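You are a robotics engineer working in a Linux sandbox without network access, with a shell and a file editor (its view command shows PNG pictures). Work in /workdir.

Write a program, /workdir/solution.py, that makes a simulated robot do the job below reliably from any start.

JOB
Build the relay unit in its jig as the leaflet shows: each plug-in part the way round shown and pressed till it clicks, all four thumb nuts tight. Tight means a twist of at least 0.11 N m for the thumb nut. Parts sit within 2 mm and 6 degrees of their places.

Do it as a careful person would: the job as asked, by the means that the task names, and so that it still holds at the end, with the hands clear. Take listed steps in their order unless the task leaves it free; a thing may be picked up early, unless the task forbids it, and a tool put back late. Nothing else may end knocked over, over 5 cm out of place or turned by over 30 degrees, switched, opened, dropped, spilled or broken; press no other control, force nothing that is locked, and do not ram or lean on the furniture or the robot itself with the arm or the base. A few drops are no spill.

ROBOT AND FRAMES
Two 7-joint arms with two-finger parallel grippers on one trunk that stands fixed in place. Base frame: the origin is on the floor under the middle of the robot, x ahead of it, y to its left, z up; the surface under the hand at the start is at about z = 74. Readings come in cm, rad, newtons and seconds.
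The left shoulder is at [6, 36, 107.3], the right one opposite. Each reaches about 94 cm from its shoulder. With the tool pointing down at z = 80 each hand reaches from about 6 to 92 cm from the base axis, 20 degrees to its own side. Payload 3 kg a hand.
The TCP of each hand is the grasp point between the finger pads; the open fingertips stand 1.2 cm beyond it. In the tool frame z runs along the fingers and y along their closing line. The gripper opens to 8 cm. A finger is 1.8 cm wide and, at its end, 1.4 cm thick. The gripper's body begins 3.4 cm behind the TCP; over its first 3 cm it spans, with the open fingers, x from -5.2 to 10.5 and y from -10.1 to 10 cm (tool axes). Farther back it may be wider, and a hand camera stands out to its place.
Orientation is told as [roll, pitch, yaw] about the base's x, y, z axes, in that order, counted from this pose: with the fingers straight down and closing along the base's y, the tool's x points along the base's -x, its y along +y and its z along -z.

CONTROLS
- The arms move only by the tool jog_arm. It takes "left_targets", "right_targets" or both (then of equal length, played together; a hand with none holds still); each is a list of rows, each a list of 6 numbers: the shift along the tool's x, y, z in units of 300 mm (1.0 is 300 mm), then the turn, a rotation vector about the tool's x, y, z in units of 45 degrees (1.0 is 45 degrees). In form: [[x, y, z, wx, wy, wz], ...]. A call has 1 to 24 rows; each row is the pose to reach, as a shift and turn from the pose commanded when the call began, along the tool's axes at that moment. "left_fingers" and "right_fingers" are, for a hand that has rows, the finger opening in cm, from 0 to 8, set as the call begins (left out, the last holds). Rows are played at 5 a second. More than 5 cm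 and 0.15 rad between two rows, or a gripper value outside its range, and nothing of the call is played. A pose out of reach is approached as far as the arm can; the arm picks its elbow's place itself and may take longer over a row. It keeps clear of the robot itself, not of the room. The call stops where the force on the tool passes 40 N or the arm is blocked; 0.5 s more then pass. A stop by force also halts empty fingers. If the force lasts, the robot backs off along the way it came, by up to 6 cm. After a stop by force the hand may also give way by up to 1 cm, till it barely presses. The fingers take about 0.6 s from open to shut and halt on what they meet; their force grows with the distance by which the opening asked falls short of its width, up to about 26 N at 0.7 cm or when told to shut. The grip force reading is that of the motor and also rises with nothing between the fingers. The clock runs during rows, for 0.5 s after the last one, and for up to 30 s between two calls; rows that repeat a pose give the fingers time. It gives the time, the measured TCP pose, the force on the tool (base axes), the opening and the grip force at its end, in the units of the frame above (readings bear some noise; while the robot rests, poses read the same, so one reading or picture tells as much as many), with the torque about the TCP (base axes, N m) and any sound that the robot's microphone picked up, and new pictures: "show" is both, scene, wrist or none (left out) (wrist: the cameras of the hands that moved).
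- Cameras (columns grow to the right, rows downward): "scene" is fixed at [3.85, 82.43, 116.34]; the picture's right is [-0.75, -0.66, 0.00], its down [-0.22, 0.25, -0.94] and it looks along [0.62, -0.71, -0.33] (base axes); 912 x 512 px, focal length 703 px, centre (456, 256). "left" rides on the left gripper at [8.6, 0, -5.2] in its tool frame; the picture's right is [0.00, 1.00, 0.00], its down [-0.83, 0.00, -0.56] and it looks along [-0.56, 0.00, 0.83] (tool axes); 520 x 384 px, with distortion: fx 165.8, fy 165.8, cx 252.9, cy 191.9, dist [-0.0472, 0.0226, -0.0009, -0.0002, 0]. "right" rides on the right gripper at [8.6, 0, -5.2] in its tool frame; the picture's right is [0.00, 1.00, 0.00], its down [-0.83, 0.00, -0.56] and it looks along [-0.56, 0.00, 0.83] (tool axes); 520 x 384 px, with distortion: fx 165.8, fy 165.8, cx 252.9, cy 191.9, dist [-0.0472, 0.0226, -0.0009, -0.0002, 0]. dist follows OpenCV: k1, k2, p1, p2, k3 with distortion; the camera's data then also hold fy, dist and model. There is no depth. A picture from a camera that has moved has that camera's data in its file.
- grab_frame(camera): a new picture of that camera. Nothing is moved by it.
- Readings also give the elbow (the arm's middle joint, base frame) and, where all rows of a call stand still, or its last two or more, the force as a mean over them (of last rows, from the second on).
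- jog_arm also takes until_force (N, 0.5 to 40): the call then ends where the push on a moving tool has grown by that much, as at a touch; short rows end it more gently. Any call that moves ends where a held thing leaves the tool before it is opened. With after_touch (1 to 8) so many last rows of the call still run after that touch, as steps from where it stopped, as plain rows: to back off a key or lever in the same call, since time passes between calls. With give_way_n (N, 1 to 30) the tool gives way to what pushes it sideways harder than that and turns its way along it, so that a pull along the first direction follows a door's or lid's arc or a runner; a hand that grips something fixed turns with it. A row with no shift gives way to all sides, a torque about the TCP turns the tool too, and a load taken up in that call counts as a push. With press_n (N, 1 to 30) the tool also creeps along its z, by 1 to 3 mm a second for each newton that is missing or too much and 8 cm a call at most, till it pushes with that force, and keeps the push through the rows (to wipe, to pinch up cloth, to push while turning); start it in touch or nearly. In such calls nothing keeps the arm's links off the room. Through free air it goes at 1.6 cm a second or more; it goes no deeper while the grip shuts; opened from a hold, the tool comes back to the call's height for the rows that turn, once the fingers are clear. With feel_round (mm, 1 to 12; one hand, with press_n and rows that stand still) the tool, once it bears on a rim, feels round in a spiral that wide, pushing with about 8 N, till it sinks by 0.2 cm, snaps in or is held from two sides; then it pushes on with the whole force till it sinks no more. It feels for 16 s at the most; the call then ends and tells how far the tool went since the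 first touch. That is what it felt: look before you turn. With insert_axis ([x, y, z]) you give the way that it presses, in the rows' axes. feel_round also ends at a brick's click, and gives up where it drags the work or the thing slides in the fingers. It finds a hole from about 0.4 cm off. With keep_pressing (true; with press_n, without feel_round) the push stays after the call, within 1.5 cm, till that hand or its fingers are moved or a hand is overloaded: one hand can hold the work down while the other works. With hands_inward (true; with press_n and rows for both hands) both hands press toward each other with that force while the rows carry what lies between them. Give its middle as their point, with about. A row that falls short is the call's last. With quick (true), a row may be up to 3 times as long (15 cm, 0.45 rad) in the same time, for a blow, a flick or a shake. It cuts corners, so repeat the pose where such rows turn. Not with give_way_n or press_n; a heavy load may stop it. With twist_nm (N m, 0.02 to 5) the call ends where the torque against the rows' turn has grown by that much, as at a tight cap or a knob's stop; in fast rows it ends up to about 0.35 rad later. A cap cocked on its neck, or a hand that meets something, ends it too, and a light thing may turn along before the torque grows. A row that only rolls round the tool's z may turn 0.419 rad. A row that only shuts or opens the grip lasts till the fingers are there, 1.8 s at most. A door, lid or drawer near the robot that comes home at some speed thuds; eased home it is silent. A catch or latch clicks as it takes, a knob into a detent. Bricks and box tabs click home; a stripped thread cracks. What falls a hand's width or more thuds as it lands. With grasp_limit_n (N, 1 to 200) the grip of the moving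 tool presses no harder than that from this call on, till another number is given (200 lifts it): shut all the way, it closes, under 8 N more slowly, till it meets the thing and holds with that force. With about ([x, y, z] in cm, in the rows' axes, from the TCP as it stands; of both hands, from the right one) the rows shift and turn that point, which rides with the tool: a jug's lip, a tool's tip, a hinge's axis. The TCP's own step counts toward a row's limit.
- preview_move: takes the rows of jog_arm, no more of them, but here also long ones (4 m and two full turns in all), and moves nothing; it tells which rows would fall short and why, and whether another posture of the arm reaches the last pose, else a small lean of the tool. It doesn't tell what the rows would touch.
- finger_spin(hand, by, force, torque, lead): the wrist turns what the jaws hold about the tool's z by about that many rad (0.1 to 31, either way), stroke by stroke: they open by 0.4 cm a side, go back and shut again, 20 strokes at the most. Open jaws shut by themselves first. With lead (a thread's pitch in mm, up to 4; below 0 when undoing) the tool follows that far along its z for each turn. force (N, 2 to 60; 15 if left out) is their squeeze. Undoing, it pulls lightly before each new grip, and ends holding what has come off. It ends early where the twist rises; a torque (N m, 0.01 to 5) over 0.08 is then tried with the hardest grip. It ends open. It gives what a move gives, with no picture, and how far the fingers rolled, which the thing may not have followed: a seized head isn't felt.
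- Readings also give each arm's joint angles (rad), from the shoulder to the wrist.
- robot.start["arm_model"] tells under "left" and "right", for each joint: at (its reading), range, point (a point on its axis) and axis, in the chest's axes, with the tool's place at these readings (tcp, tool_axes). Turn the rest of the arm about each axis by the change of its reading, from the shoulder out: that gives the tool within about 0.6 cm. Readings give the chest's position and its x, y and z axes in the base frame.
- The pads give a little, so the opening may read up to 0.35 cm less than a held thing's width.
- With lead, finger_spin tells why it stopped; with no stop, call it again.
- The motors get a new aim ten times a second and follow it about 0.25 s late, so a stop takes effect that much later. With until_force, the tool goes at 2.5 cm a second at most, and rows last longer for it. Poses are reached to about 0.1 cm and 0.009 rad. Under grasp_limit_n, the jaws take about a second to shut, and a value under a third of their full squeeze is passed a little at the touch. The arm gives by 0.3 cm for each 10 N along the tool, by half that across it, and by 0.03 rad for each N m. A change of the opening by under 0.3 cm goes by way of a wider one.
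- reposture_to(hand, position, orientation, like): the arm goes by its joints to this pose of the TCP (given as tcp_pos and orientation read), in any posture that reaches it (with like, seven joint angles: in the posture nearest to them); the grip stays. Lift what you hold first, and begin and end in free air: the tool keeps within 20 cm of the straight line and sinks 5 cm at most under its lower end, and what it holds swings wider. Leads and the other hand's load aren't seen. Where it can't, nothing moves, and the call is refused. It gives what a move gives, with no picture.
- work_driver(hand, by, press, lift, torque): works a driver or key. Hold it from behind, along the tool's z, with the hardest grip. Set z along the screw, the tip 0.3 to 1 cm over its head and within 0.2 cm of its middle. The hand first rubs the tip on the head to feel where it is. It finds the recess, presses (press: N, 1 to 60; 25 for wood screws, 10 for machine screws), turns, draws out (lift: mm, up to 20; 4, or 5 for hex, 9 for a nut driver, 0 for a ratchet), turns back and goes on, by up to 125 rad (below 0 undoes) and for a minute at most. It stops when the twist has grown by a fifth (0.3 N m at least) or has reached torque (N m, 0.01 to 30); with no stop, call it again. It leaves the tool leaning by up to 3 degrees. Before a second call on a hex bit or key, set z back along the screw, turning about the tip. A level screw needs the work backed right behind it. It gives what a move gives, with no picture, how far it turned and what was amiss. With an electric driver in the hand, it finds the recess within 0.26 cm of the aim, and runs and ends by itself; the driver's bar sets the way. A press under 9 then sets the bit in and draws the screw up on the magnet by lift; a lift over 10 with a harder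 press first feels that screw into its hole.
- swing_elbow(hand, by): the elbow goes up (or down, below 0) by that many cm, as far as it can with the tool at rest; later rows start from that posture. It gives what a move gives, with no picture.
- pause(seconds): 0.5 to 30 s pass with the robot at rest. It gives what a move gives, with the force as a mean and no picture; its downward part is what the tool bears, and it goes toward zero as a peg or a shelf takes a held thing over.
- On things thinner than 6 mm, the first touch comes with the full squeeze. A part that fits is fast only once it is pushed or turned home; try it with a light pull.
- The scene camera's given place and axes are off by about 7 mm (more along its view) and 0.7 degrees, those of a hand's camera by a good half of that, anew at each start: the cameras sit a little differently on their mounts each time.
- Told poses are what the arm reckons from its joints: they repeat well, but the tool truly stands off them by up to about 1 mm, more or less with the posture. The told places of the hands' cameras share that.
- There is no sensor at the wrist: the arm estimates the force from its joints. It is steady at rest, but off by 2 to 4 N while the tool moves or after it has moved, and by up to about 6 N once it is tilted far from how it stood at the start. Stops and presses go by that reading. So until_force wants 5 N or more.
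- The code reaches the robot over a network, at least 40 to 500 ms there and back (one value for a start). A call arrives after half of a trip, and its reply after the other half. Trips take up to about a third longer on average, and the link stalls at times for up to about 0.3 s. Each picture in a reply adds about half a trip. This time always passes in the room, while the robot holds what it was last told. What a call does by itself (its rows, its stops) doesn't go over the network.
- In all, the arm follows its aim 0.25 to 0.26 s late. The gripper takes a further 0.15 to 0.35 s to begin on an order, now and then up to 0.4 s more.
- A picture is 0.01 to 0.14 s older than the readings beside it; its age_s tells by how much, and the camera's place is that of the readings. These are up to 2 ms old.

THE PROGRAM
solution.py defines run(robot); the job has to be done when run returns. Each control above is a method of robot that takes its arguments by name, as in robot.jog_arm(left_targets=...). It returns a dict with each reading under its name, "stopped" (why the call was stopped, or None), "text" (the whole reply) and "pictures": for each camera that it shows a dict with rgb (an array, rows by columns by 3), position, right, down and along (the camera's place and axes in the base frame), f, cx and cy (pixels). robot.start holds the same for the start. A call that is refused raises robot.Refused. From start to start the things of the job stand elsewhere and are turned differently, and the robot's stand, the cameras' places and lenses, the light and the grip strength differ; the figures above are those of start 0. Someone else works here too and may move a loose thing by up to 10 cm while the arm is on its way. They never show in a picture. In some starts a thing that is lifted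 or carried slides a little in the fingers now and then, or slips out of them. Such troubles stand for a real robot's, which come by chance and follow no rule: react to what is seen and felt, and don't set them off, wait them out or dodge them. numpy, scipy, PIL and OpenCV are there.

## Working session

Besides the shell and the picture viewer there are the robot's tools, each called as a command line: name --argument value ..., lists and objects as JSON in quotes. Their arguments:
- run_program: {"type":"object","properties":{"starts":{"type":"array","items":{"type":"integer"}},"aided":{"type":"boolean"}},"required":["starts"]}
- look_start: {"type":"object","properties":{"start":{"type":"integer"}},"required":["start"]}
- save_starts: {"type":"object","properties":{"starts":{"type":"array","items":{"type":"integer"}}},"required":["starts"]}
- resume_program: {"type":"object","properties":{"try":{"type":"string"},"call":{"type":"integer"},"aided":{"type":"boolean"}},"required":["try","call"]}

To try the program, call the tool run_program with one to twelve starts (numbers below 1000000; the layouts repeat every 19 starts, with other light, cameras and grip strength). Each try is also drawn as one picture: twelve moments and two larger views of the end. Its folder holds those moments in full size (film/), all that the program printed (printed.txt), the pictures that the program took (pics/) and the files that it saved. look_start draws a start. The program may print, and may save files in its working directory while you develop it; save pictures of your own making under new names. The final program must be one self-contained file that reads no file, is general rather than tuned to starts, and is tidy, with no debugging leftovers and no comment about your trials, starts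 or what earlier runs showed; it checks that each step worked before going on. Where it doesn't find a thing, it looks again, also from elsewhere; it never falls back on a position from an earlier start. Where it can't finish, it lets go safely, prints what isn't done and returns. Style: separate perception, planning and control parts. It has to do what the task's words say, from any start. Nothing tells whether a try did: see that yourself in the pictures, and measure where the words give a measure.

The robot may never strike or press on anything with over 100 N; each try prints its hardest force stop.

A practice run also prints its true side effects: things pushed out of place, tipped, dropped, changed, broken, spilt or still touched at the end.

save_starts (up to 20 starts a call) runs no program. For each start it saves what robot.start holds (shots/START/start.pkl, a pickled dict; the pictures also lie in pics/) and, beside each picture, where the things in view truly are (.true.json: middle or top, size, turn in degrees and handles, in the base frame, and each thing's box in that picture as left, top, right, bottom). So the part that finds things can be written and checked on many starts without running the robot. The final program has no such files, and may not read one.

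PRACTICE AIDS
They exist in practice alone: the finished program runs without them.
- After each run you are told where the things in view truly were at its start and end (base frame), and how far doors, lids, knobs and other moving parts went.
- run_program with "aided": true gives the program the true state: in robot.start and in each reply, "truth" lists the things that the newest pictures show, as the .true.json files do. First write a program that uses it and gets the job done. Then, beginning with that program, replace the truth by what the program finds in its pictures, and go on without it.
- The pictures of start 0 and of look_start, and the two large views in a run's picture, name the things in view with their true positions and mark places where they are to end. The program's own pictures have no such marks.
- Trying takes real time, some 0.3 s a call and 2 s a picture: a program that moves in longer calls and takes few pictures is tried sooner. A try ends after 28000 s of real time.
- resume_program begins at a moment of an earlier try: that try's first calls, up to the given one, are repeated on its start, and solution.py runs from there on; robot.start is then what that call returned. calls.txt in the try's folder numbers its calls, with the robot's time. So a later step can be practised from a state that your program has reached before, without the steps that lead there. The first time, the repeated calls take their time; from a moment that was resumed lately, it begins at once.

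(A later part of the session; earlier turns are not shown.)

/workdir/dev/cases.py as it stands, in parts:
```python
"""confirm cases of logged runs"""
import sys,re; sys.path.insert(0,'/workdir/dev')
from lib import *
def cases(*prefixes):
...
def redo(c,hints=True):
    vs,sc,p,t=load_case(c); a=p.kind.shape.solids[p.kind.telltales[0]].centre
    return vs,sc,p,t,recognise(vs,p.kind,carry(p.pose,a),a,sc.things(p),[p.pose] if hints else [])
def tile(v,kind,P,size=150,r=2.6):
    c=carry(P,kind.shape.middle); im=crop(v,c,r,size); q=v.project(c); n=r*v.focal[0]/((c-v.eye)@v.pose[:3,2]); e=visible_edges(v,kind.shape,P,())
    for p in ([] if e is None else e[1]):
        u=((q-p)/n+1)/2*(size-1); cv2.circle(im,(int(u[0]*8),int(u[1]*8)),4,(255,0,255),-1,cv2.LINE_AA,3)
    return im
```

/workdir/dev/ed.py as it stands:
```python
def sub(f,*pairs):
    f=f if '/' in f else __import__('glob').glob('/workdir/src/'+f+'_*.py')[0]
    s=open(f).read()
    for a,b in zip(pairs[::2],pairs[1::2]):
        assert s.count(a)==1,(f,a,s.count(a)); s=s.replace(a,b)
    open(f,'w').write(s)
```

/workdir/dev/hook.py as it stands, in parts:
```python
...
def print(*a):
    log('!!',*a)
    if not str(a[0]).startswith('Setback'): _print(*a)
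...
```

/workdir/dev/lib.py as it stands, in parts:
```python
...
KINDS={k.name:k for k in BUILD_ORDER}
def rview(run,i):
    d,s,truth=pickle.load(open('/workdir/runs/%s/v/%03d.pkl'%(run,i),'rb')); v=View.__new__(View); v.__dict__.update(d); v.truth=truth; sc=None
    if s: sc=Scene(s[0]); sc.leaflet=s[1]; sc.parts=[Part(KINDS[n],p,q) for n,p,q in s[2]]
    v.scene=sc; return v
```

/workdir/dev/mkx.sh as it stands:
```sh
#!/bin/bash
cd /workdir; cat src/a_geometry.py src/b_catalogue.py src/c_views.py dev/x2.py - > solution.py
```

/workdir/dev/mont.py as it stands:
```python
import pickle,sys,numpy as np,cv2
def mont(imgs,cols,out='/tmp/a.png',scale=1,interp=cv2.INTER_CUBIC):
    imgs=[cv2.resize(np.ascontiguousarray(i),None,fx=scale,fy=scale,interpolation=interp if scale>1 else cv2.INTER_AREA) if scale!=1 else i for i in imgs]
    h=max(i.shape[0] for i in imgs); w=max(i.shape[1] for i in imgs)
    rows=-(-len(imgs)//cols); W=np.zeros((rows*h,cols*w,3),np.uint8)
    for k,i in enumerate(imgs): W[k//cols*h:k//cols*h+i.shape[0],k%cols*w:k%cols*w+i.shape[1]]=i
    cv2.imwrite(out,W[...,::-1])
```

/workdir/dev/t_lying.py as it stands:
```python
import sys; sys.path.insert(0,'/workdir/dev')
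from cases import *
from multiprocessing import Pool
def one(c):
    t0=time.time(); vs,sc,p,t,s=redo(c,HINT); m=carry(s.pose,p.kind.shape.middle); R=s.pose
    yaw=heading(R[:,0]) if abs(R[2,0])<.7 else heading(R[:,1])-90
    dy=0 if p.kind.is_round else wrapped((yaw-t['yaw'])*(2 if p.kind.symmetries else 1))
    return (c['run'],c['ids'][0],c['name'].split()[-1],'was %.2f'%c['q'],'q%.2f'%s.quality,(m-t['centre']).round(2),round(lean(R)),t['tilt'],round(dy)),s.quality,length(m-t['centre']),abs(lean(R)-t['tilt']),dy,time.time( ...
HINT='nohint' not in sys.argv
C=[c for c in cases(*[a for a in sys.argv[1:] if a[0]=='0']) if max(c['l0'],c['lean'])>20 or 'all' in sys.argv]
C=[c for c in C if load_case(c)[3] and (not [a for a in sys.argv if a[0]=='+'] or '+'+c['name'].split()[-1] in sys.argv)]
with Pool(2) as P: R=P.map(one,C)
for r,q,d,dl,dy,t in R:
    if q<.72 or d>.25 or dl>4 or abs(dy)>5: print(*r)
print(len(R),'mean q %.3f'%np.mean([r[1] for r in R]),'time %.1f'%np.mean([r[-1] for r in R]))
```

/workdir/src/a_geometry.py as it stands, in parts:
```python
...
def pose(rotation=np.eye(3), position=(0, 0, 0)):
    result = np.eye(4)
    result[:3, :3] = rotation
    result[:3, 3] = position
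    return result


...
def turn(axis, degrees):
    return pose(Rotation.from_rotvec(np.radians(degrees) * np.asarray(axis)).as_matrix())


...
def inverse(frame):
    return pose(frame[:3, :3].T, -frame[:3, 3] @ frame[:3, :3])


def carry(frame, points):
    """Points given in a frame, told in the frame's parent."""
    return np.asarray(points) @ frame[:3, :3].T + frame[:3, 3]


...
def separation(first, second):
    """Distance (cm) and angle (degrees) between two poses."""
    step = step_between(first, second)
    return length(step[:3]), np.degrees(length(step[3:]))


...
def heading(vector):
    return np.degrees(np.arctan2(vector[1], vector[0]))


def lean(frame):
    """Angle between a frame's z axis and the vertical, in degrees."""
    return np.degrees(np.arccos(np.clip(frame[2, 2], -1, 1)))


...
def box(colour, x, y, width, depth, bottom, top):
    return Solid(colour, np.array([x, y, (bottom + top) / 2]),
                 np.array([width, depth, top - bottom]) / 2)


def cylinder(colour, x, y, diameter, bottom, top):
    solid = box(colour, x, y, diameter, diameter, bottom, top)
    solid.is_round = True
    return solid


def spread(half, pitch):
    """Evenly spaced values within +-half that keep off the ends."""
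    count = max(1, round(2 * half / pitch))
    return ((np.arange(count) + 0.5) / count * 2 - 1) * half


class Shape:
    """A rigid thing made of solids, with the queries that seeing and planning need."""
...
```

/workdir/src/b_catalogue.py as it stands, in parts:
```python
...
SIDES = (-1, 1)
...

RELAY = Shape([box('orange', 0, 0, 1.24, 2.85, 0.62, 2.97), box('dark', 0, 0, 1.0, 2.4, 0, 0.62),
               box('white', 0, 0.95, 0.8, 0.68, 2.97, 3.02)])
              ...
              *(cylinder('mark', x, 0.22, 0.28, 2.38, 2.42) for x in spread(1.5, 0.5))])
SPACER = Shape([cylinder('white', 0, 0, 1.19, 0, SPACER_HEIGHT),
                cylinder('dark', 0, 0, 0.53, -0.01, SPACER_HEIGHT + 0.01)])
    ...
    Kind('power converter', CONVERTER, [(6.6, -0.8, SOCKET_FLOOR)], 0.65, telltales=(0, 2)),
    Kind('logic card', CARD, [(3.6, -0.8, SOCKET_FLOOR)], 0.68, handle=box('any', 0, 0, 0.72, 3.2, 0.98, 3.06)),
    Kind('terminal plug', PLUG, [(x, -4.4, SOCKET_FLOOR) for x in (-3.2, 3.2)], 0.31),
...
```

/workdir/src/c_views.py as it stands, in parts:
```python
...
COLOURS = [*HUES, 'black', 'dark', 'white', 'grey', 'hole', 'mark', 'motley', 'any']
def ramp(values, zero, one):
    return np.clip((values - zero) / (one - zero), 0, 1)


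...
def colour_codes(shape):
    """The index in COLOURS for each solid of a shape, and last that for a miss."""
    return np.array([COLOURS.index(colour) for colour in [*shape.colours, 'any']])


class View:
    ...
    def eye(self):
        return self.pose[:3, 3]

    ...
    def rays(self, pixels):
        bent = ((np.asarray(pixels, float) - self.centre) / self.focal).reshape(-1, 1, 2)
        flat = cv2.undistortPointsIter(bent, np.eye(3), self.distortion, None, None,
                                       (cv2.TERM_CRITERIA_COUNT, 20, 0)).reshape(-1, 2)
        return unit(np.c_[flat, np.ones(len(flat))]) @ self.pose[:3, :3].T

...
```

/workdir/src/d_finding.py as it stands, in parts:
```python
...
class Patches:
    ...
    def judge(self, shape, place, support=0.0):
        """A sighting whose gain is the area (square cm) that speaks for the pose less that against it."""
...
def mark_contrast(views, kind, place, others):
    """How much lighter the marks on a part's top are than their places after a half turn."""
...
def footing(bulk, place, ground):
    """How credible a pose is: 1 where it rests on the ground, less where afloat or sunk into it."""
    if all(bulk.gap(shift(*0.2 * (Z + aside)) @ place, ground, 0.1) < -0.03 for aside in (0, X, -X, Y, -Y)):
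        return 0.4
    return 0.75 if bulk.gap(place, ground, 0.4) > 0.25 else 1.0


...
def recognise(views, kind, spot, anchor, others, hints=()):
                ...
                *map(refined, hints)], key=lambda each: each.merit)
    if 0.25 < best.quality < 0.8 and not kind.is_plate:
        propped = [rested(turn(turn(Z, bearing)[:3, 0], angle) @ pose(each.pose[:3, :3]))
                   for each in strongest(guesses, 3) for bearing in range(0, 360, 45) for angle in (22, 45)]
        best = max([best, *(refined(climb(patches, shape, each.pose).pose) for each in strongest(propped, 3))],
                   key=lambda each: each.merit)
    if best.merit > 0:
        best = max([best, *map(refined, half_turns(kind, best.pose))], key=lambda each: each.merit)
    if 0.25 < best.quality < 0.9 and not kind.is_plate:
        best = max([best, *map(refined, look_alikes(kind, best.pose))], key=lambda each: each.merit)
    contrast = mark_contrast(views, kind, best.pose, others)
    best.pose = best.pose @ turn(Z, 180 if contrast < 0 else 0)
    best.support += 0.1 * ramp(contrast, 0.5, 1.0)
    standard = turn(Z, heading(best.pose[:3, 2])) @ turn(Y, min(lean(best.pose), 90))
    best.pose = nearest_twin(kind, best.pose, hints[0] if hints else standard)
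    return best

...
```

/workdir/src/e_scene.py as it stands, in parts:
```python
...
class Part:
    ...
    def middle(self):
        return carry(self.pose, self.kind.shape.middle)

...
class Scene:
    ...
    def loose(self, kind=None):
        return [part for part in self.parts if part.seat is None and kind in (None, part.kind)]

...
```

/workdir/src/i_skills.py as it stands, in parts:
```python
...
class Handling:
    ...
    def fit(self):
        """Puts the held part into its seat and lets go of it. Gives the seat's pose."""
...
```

View /tmp/a.png

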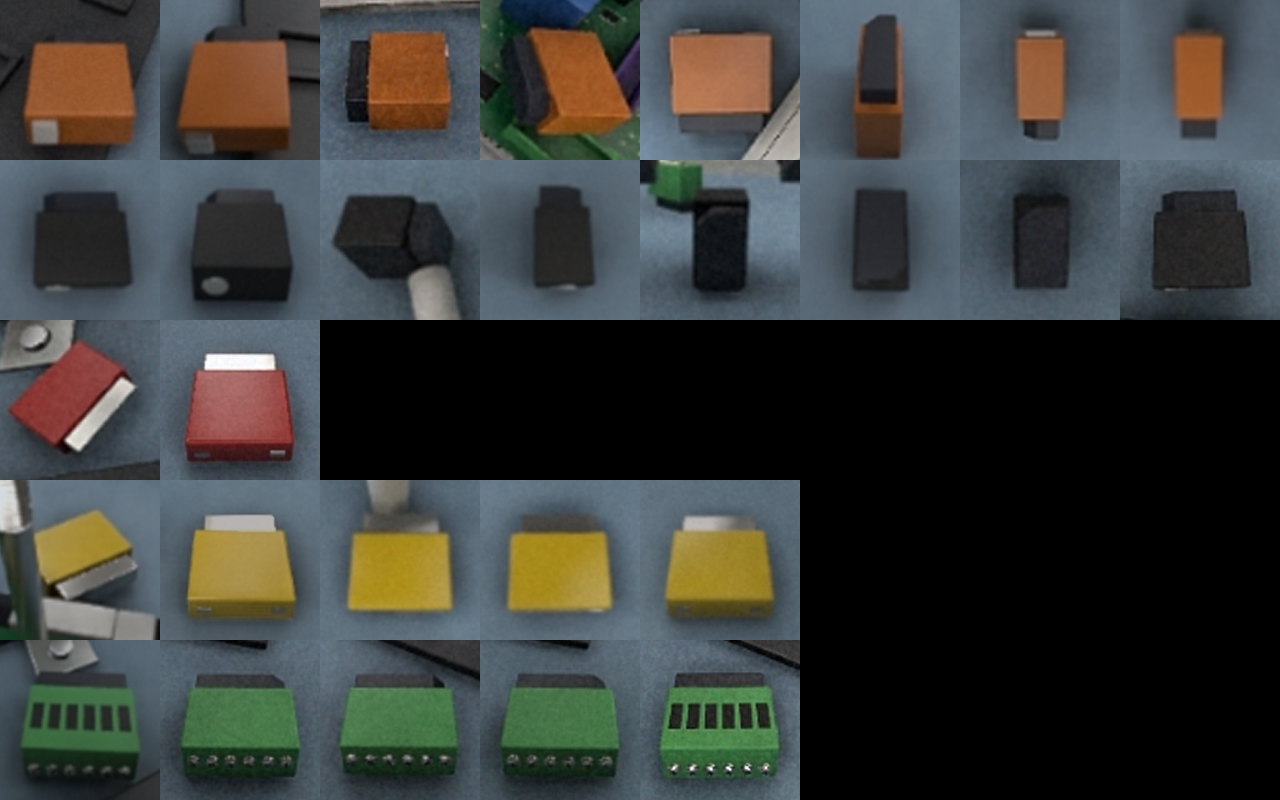

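```bash
cd /workdir && python3 - <<'E'
import sys,re; sys.path.insert(0,'dev')
from ed import sub
s=open('src/b_catalogue.py').read()
a=s.index("RELAY = Shape"); b=s.index("SPACER = Shape")
s=s[:a]+'''RELAY = Shape([box('orange', 0, 0, 1.25, 2.86, 0.62, 2.88), box('dark', 0, 0, 0.98, 2.46, 0, 0.62),
               box('white', 0, 0.95, 0.8, 0.68, 2.88, 2.98)])
RED_FUSE, YELLOW_FUSE = (Shape([
    box(colour, 0, 0, 0.85, 2.85, 0.62, 2.66), box('grey', 0, 0, 0.6, 2.36, 0, 0.62),
    *(box('grey', 0, side, 0.26, 0.4, 2.66, 2.69) for side in SIDES)]) for colour in ('red', 'yellow'))
CARD = Shape([box('purple', -0.275, 0, 0.12, 3.38, 1.09, 3.48), box('purple', 0, 0, 0.67, 3.38, 0.6, 1.09),
              box('grey', 0.055, 0, 0.54, 2.77, 1.09, 3.17), box('dark', 0, 0, 0.54, 2.96, 0, 0.6)])
CONVERTER = Shape([box('black', 0, 0, 1.55, 2.65, 0.62, 2.56), box('black', 0, 0, 1.25, 2.26, 0, 0.62),
                   cylinder('white', 0, 0.7, 0.71, 2.57, 2.6), box('dark', 0, 0, 1.55, 2.65, 2.56, 2.57)])
PLUG = Shape([box('green', 0, 0, 3.15, 1.45, 0.62, 2.37), box('dark', 0, 0, 2.86, 1.06, 0, 0.62),
              *(cylinder('mark', x, 0.22, 0.28, 2.37, 2.41) for x in spread(1.5, 0.5))])
'''+s[b:]
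open('src/b_catalogue.py','w').write(s)
sub('b',"box('any', 0, 0, 0.72, 3.2, 0.98, 3.06)","box('any', 0, 0, 0.7, 3.3, 1.09, 3.17)")
sub('dev/t_lying.py'," or abs(dy)>5","")
E
timeout 550 python3 dev/t_lying.py 016
```

```text
016_start10 43 fuse was 0.22 q0.63 [-0.01  0.1   0.77] 105 90 1
016_start10 240 spacer was 0.58 q0.58 [ 0.08 -0.34  0.31] 90 92 0
016_start12 100 card was 0.76 q0.72 [-0.02  0.11 -0.04] 71 70 13
016_start14 44 relay was -0.89 q-0.89 [-0.44 -0.05  0.93] 0 90 -142
016_start14 111 spacer was 0.86 q0.86 [0.02 0.   0.04] 75 105 0
016_start16 92 converter was 0.81 q0.84 [ 0.65  0.09 -0.  ] 90 90 2
016_start16 112 converter was 0.61 q0.57 [ 0.06 -0.01  0.1 ] 0 90 180
016_start18 50 relay was 0.56 q0.67 [-0.01 -0.16 -0.03] 100 101 136
016_start18 58 relay was 0.56 q0.62 [-0.03 -0.18 -0.09] 100 101 136
016_start18 62 relay was 0.59 q0.63 [ 0.   -0.15 -0.06] 101 101 -44
016_start18 65 relay was 0.56 q0.67 [-0.01 -0.16 -0.  ] 101 101 136
016_start18 129 converter was 0.78 q0.72 [ 0.63 -0.02  0.01] 90 90 1
117 mean q 0.866 time 2.6
```

```bash
cd /workdir && cat > dev/t_cand.py <<'E'
import sys; sys.path.insert(0,'/workdir/dev')
import lib
from cases import *
ims=[]
for a in sys.argv[1:]:
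    run,i=a.split(':'); c=next(c for c in cases(run+'/..'*0) if c['run']==run and c['ids'][0]==int(i))
    S=[]; lib.replace=lambda s,**k:(S.append(replace(s,**k)),S[-1])[1]
    vs,sc,p,t,s=redo(c); print(a,t and (t['centre'],t['tilt'])); seen=[]
    for e in sorted(S,key=lambda e:-e.merit):
        if len(seen)<4 and not any(separation(e.pose,o)[0]<.2 and separation(e.pose,o)[1]<10 for o in seen):
            seen.append(e.pose); print('  ',carry(e.pose,p.kind.shape.middle).round(2),'L%d h%d'%(lean(e.pose),heading(e.pose[:3,2])),'gain %.1f/%.1f s%.2f f%.2f m%.2f'%(e.gain,e.area,e.support,e.footing,e.merit))
    for P in seen[:2]: row=[tile(v,p.kind,P,160,2.8) for v in vs]; ims+=row+[0*row[0]]*(4-len(row))
mont(ims,8)
E
python3 dev/t_cand.py 016_start16:92 016_start16:112 016_start18:129 016_start10:43 016_start10:240
```

```text
016_start16:92 ([37.3, -15.7, 74.8], 90)
   [ 37.95 -15.61  74.8 ] L90 h-159 gain 7.1/42.9 s0.84 f1.00 m6.62
   [ 37.95 -15.61  74.8 ] L90 h-159 gain 7.1/43.0 s0.84 f1.00 m6.61
   [ 37.41 -15.81  74.79] L90 h20 gain 8.6/39.1 s0.64 f1.00 m6.37
   [ 37.4  -15.81  74.79] L90 h20 gain 7.5/39.2 s0.53 f1.00 m4.66
016_start16:112 ([35.4, 5.7, 75.3], 90)
   [35.46  5.69 75.4 ] L0 h119 gain 10.7/29.6 s0.57 f1.00 m8.33
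   [35.46  5.69 75.4 ] L0 h122 gain 10.7/29.5 s0.57 f1.00 m8.31
   [35.47  5.65 75.39] L90 h89 gain 7.4/29.3 s0.83 f1.00 m6.89
   [35.47  5.66 75.4 ] L90 h89 gain 7.3/29.3 s0.83 f1.00 m6.84
016_start18:129 ([55.6, -0.1, 74.8], 90)
   [56.23 -0.12 74.81] L90 h-173 gain 16.4/42.6 s0.72 f1.00 m13.40
   [56.23 -0.12 74.81] L90 h-173 gain 16.4/42.6 s0.72 f1.00 m13.40
   [55.65 -0.19 74.82] L90 h6 gain 16.7/40.3 s0.70 f1.00 m13.39
   [55.65 -0.19 74.82] L90 h6 gain 16.7/40.5 s0.61 f1.00 m11.94
016_start10:43 ([50.9, 11.6, 74.4], 90)
   [50.89 11.7  75.17] L105 h-132 gain 7.0/16.8 s0.63 f1.00 m5.12
   [50.78 11.87 75.55] L108 h-127 gain 6.5/18.5 s0.52 f1.00 m4.04
   [51.16 11.84 75.25] L136 h-134 gain 5.3/14.3 s0.45 f1.00 m2.92
   [50.42 12.23 75.28] L89 h-122 gain 4.8/11.9 s0.37 f1.00 m2.28
016_start10:240 ([66.8, -22.5, 76.1], 92)
   [ 66.88 -22.84  76.41] L90 h-86 gain 11.9/23.0 s0.58 f1.00 m8.05
   [ 66.96 -22.67  77.39] L44 h87 gain 13.4/25.9 s0.31 f1.00 m5.48
   [ 67.14 -23.08  77.04] L119 h-50 gain 13.6/25.5 s0.20 f1.00 m4.04
   [ 66.97 -23.    76.93] L121 h-58 gain 13.4/25.1 s0.20 f1.00 m4.02
```

View /tmp/a.png

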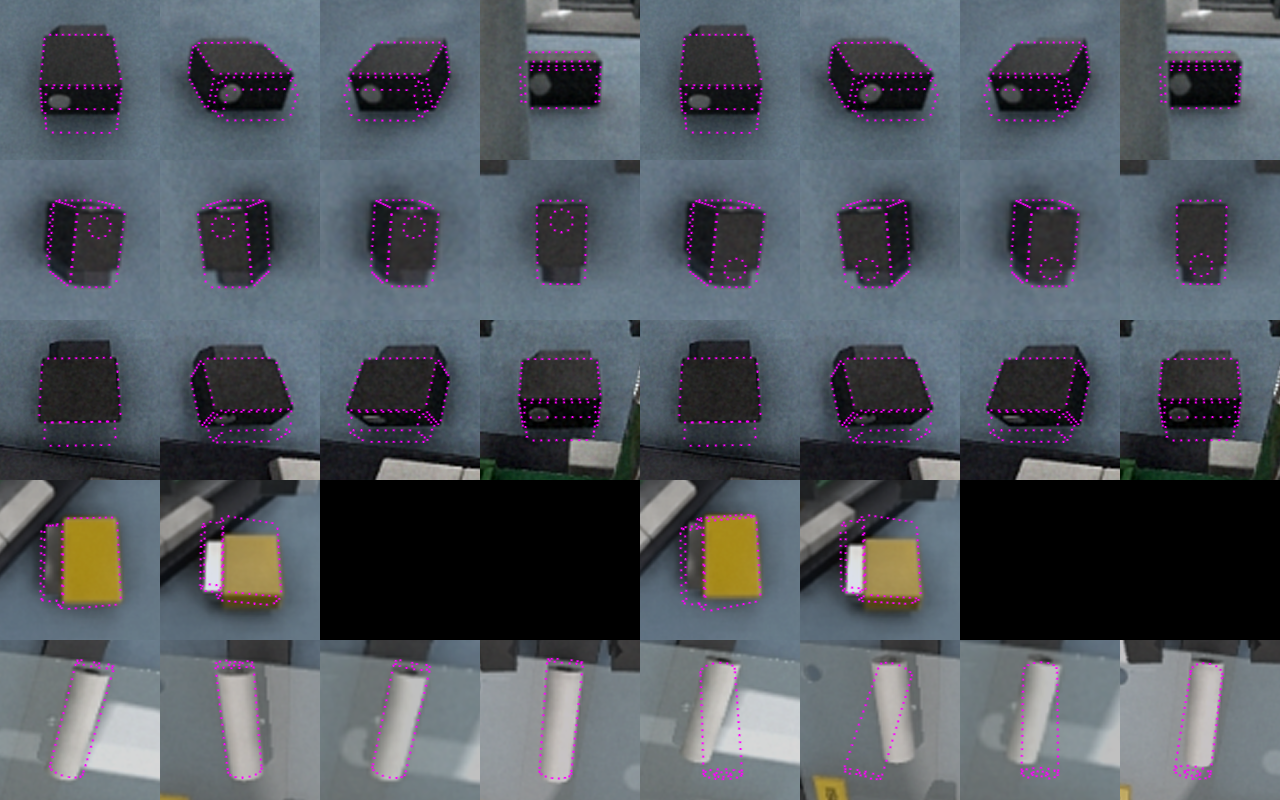

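```bash
cd /workdir && for k in "relay" "terminal plug" "power converter"; do awk -v k="$k" '/PLAN/{on=index($0,k)} on&&/confirm/&&$(NF-2)<20{print $NF}' runs/01[3-6]*/log.txt | sort -n | awk '{a[NR]=$1} END{print NR,a[1],a[int(NR*.1)],a[int(NR*.2)],a[int(NR/2)],a[NR]}'; done; python3 - <<'E'
import sys,re; sys.path.insert(0,'dev')
from ed import sub
sub('c',"""    is_outline = codes[:, 0] != codes[:, 1]
""","""    is_dark = np.isin(codes, (BLACK, DARK))
    is_outline = (codes[:, 0] != codes[:, 1]) & ~is_dark.all(1)
""","np.diff(1.0 * (codes == COLOURS.index('black')))","np.diff(1.0 * is_dark)",
"""'hole', 'mark', 'motley', 'any']
""","""'hole', 'mark', 'motley', 'any']
BLACK, DARK = COLOURS.index('black'), COLOURS.index('dark')
""")
sub('a','''    def cast(self, eye, rays):''','''    def normals(self, points, solids):
        """The way that the faces of these solids look at points on them, taking each for a box."""
        offsets = (points - self.centres[solids]) / self.halves[solids]
        return np.sign(offsets) * np.eye(3)[abs(offsets).argmax(1)]

    def cast(self, eye, rays):''')
sub('d','''            reach, solids = shape.cast(carry(inverse(place), eye), rays @ place[:3, :3])
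            shown = np.flatnonzero(reach < np.minimum(ranges + 0.5, 1e3))
            codes = colour_codes(shape)[solids[shown]]
''','''            eye, rays = carry(inverse(place), eye), rays @ place[:3, :3]
            reach, solids = shape.cast(eye, rays)
            shown = np.flatnonzero(reach < np.minimum(ranges + 0.5, 1e3))
            codes = colour_codes(shape)[solids[shown]]
            if BLACK in codes:
                is_lit = shape.normals(eye + rays[shown] * reach[shown, None], solids[shown]) @ place[2, :3] > 0.7
                codes[is_lit & (codes == BLACK)] = DARK
''',
'''        return replace(patches.judge(shape, fit.pose, fit.support), footing=footing(bulk, fit.pose, ground))
''','''        contrast = mark_contrast(views, kind, fit.pose, others)
        place, support = fit.pose @ turn(Z, 180 * (contrast < 0)), fit.support + 0.1 * ramp(abs(contrast), 0.4, 0.9)
        return replace(patches.judge(shape, place, support), footing=footing(bulk, place, ground))
''','''    contrast = mark_contrast(views, kind, best.pose, others)
    best.pose = best.pose @ turn(Z, 180 if contrast < 0 else 0)
    best.support += 0.1 * ramp(contrast, 0.5, 1.0)
''','')
E
timeout 550 python3 dev/t_lying.py 016
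```

```text
99 0.00 0.92 1.02 1.16 1.47
65 0.15 0.24 0.28 0.33 0.86
27 0.01 0.73 1.10 1.21 1.48
016_start10 43 fuse was 0.22 q0.63 [-0.01  0.1   0.77] 105 90 1
016_start10 240 spacer was 0.58 q0.58 [ 0.08 -0.34  0.31] 90 92 0
016_start12 100 card was 0.76 q0.71 [-0.01  0.12 -0.03] 71 70 13
016_start14 44 relay was -0.89 q-0.89 [-0.44 -0.05  0.93] 0 90 -142
016_start14 111 spacer was 0.86 q0.91 [0.04 0.   0.05] 75 105 0
016_start18 50 relay was 0.56 q0.63 [-0.01 -0.16 -0.02] 101 101 136
016_start18 58 relay was 0.56 q0.60 [-0.02 -0.16 -0.07] 101 101 -44
016_start18 62 relay was 0.59 q0.61 [ 0.   -0.15 -0.07] 100 101 136
016_start18 65 relay was 0.56 q0.63 [-0.01 -0.16 -0.01] 101 101 136
016_start6 92 card was 0.64 q0.78 [-0.04 -0.61  0.09] 90 90 -61
117 mean q 0.885 time 2.1
```

```bash
cd /workdir && sed -i 's/separation(e.pose,o)\[0\]<.2 and separation(e.pose,o)\[1\]<10/length((e.pose-o)[:3,3])<.2/' dev/t_cand.py && python3 dev/t_cand.py 016_start6:92 016_start18:58
```

```text
016_start6:92 ([44.2, 2.1, 74.3], 90)
   [44.16  1.49 74.39] L89 h91 gain 19.4/47.5 s0.78 f1.00 m17.06
   [44.21  2.19 75.22] L57 h-86 gain 19.2/59.9 s0.45 f1.00 m10.63
   [44.09  2.07 74.4 ] L89 h1 gain 13.0/51.7 s0.46 f1.00 m7.26
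   [44.22  1.54 74.43] L89 h-178 gain 13.6/48.3 s0.42 f1.00 m7.12
016_start18:58 ([62.3, -7.9, 77.6], 101)
   [62.28 -8.06 77.53] L101 h-46 gain 19.6/41.4 s0.84 f0.40 m7.34
   [62.23 -8.15 77.44] L97 h-45 gain 19.9/40.3 s0.69 f0.40 m6.25
   [62.64 -8.45 77.41] L80 h134 gain 13.9/40.0 s0.66 f0.40 m4.20
   [62.31 -8.1  77.42] L88 h-49 gain 15.0/36.1 s0.38 f0.40 m2.91
```

View /tmp/a.png

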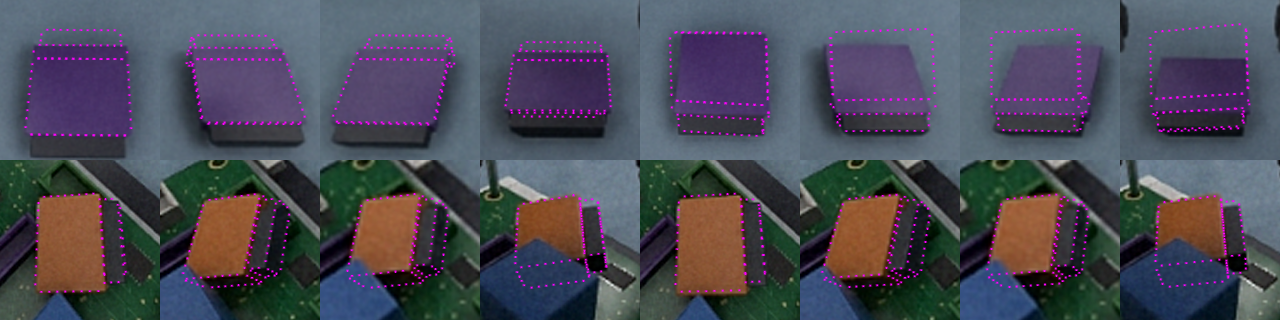

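```bash
cd /workdir && python3 - <<'E'
import sys,re; sys.path.insert(0,'dev')
from ed import sub
sub('b',"box('purple', -0.275, 0, 0.12, 3.38, 1.09, 3.48), box('purple', 0, 0, 0.67, 3.38, 0.6, 1.09)","box('purple', -0.275, 0, 0.12, 3.38, 0.6, 3.48), box('purple', 0.06, 0, 0.55, 3.38, 0.6, 1.09)")
E
timeout 550 python3 dev/t_lying.py 016 +card all; timeout 400 python3 dev/t_lying.py 016 nohint
```

```text
016_start10 87 card was -0.02 q0.13 [-0.29 -0.07  0.94] 11 90 -120
016_start12 100 card was 0.76 q0.71 [-0.01  0.11 -0.04] 71 70 13
55 mean q 0.876 time 2.5
016_start10 43 fuse was 0.22 q0.63 [-0.01  0.1   0.77] 105 90 1
016_start10 87 card was -0.02 q0.13 [-0.29 -0.07  0.94] 11 90 -120
016_start10 240 spacer was 0.58 q0.17 [-0.14 -0.2   0.03] 88 92 0
016_start12 100 card was 0.76 q0.38 [0.06 0.8  0.05] 81 70 -169
016_start14 44 relay was -0.89 q-0.89 [-0.44 -0.05  0.93] 0 90 -142
016_start14 111 spacer was 0.86 q0.87 [0.03 0.   0.05] 75 105 0
016_start16 49 relay was 0.81 q0.25 [-0.1  0.3  0.5] 1 90 -174
016_start18 50 relay was 0.56 q0.63 [-0.01 -0.16 -0.02] 101 101 136
016_start18 58 relay was 0.56 q0.60 [-0.02 -0.16 -0.07] 101 101 -44
016_start18 62 relay was 0.59 q0.61 [ 0.   -0.15 -0.07] 100 101 136
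016_start18 65 relay was 0.56 q0.63 [-0.01 -0.16 -0.01] 101 101 136
117 mean q 0.867 time 2.5
```

```bash
cd /workdir && python3 - <<'E'
import sys,re; sys.path.insert(0,'dev')
from ed import sub
sub('d',"if 0.25 < best.quality < 0.9 and","if 0 < best.quality < 0.9 and")
from cases import *
sc=rview('016_start6',140).scene
p=[p for p in sc.loose(KINDS['terminal plug']) if p.middle[2]>76][0]; print(p.middle,lean(p.pose),p.pose.round(2),sc.jig[:3,3])
print([t for t in rview('016_start6',136).truth if 'plug' in t['name']])
mont([tile(rview('016_start6',i),p.kind,p.pose,400,5) for i in (134,135,136)],3)
E
python3 dev/brief.py 016_start18 0 420
```

```text
[57.399 -0.721 77.342] 9.557884348523253 [[ 0.42 -0.89 -0.16 57.6 ]
 [ 0.9   0.43  0.02 -0.75]
 [ 0.05 -0.16  0.99 76.15]
 [ 0.    0.    0.    1.  ]] [60.316 -0.934 75.244]
[{'name': 'plug-in relay', 'centre': [63.5, -2.6, 78.0], 'size': [1.3, 2.9, 3.0], 'yaw': -90.0, 'tilt': 0, 'foot_top_z': [76.5, 79.5]}, {'name': 'plug-in relay', 'centre': [63.5, 3.4, 78.0], 'size': [1.3, 2.9, 3.0], 'yaw': -90.0, 'tilt': 0, 'foot_top_z': [76.5, 79.5]}, {'name': 'plug-in relay', 'centre': [63.5, 0.4, 78.0], 'size': [1.3, 2.9, 3.0], 'yaw': -90.0, 'tilt': 0, 'foot_top_z': [76.5, 79.5]}, {'name': 'plug-in relay', 'centre': [63.5, -5.6, 78.0], 'size': [1.3, 2.9, 3.0], 'yaw': -90.0, 'tilt': 0, 'foot_top_z': [76.5, 79.5]}, {'name': 'terminal plug', 'centre': [57.3, -0.6, 77.7], 'size': [3.2, 1.5, 2.4], 'yaw': -104.0, 'tilt': 39, 'foot_top_z': [75.8, 79.6]}, {'name': 'terminal plug', 'centre': [39.3, -11.9, 75.2], 'size': [3.2, 1.5, 2.4], 'yaw': -30.0, 'tilt': 0, 'foot_top_z': [74.0, 76.4]}]
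#136 l:relay(77.2,8.9,75.5)L0>seat d1.5 w1.2 0/0 v32q.05L0 DROP !!! Setback: test drop.
#155 D34 r:relay(78.6,-7.8,74.6)L90>L90 d0.8 w3.0 0/0 v37q.89L90 DROP !!! Setback: test drop.
#186 D40 r:relay(62.2,-8.1,77.6)L106>L90 d0.6 w2.5 8/19 v43q.56L105 !squarely on the relay.
#213 D47 l:relay(62.2,-8.0,77.6)L103>L90 d0.6 w3.1 8/13 17s v50q.56L102 !otherwise than it seemed.
#237 r:relay(62.3,-8.1,77.6)L102>L90 d0.6 w3.1 8/12 v54q.54L102 !otherwise than it seemed.
#252 r:relay(62.2,-8.1,77.5)L102>L90 d0.6 w3.1 8/12 v58q.56L102 !otherwise than it seemed.
#265 r:relay(62.3,-8.1,77.5)L102>L90 d0.6 w2.9 0/18 v62q.59L103 !otherwise than it seemed.
#274 l:relay(62.3,-8.1,77.5)L103>L90 d0.6 w3.1 8/13 v65q.56L102 !otherwise than it seemed.
#291 r:relay(62.3,-8.1,77.6)L102>L90 d0.8 w3.1 8/21 v69q.59L102
#317 r:relay(38.0,-1.7,74.6)L90>L0 d0.6 w2.9 30/60 v74q.93L90 !otherwise than it seemed.
#329 l:relay(38.1,-1.6,74.6)L90>L4 d0.8 w2.9 27/59 v78q.90L90
#387 l:fuse(51.7,1.6,75.3)L0>seat d1.5 w0.8 0/0 v89q.94L0 DROP[([51.7,1.6,75.3],0)] !!! Setback: test drop.
```

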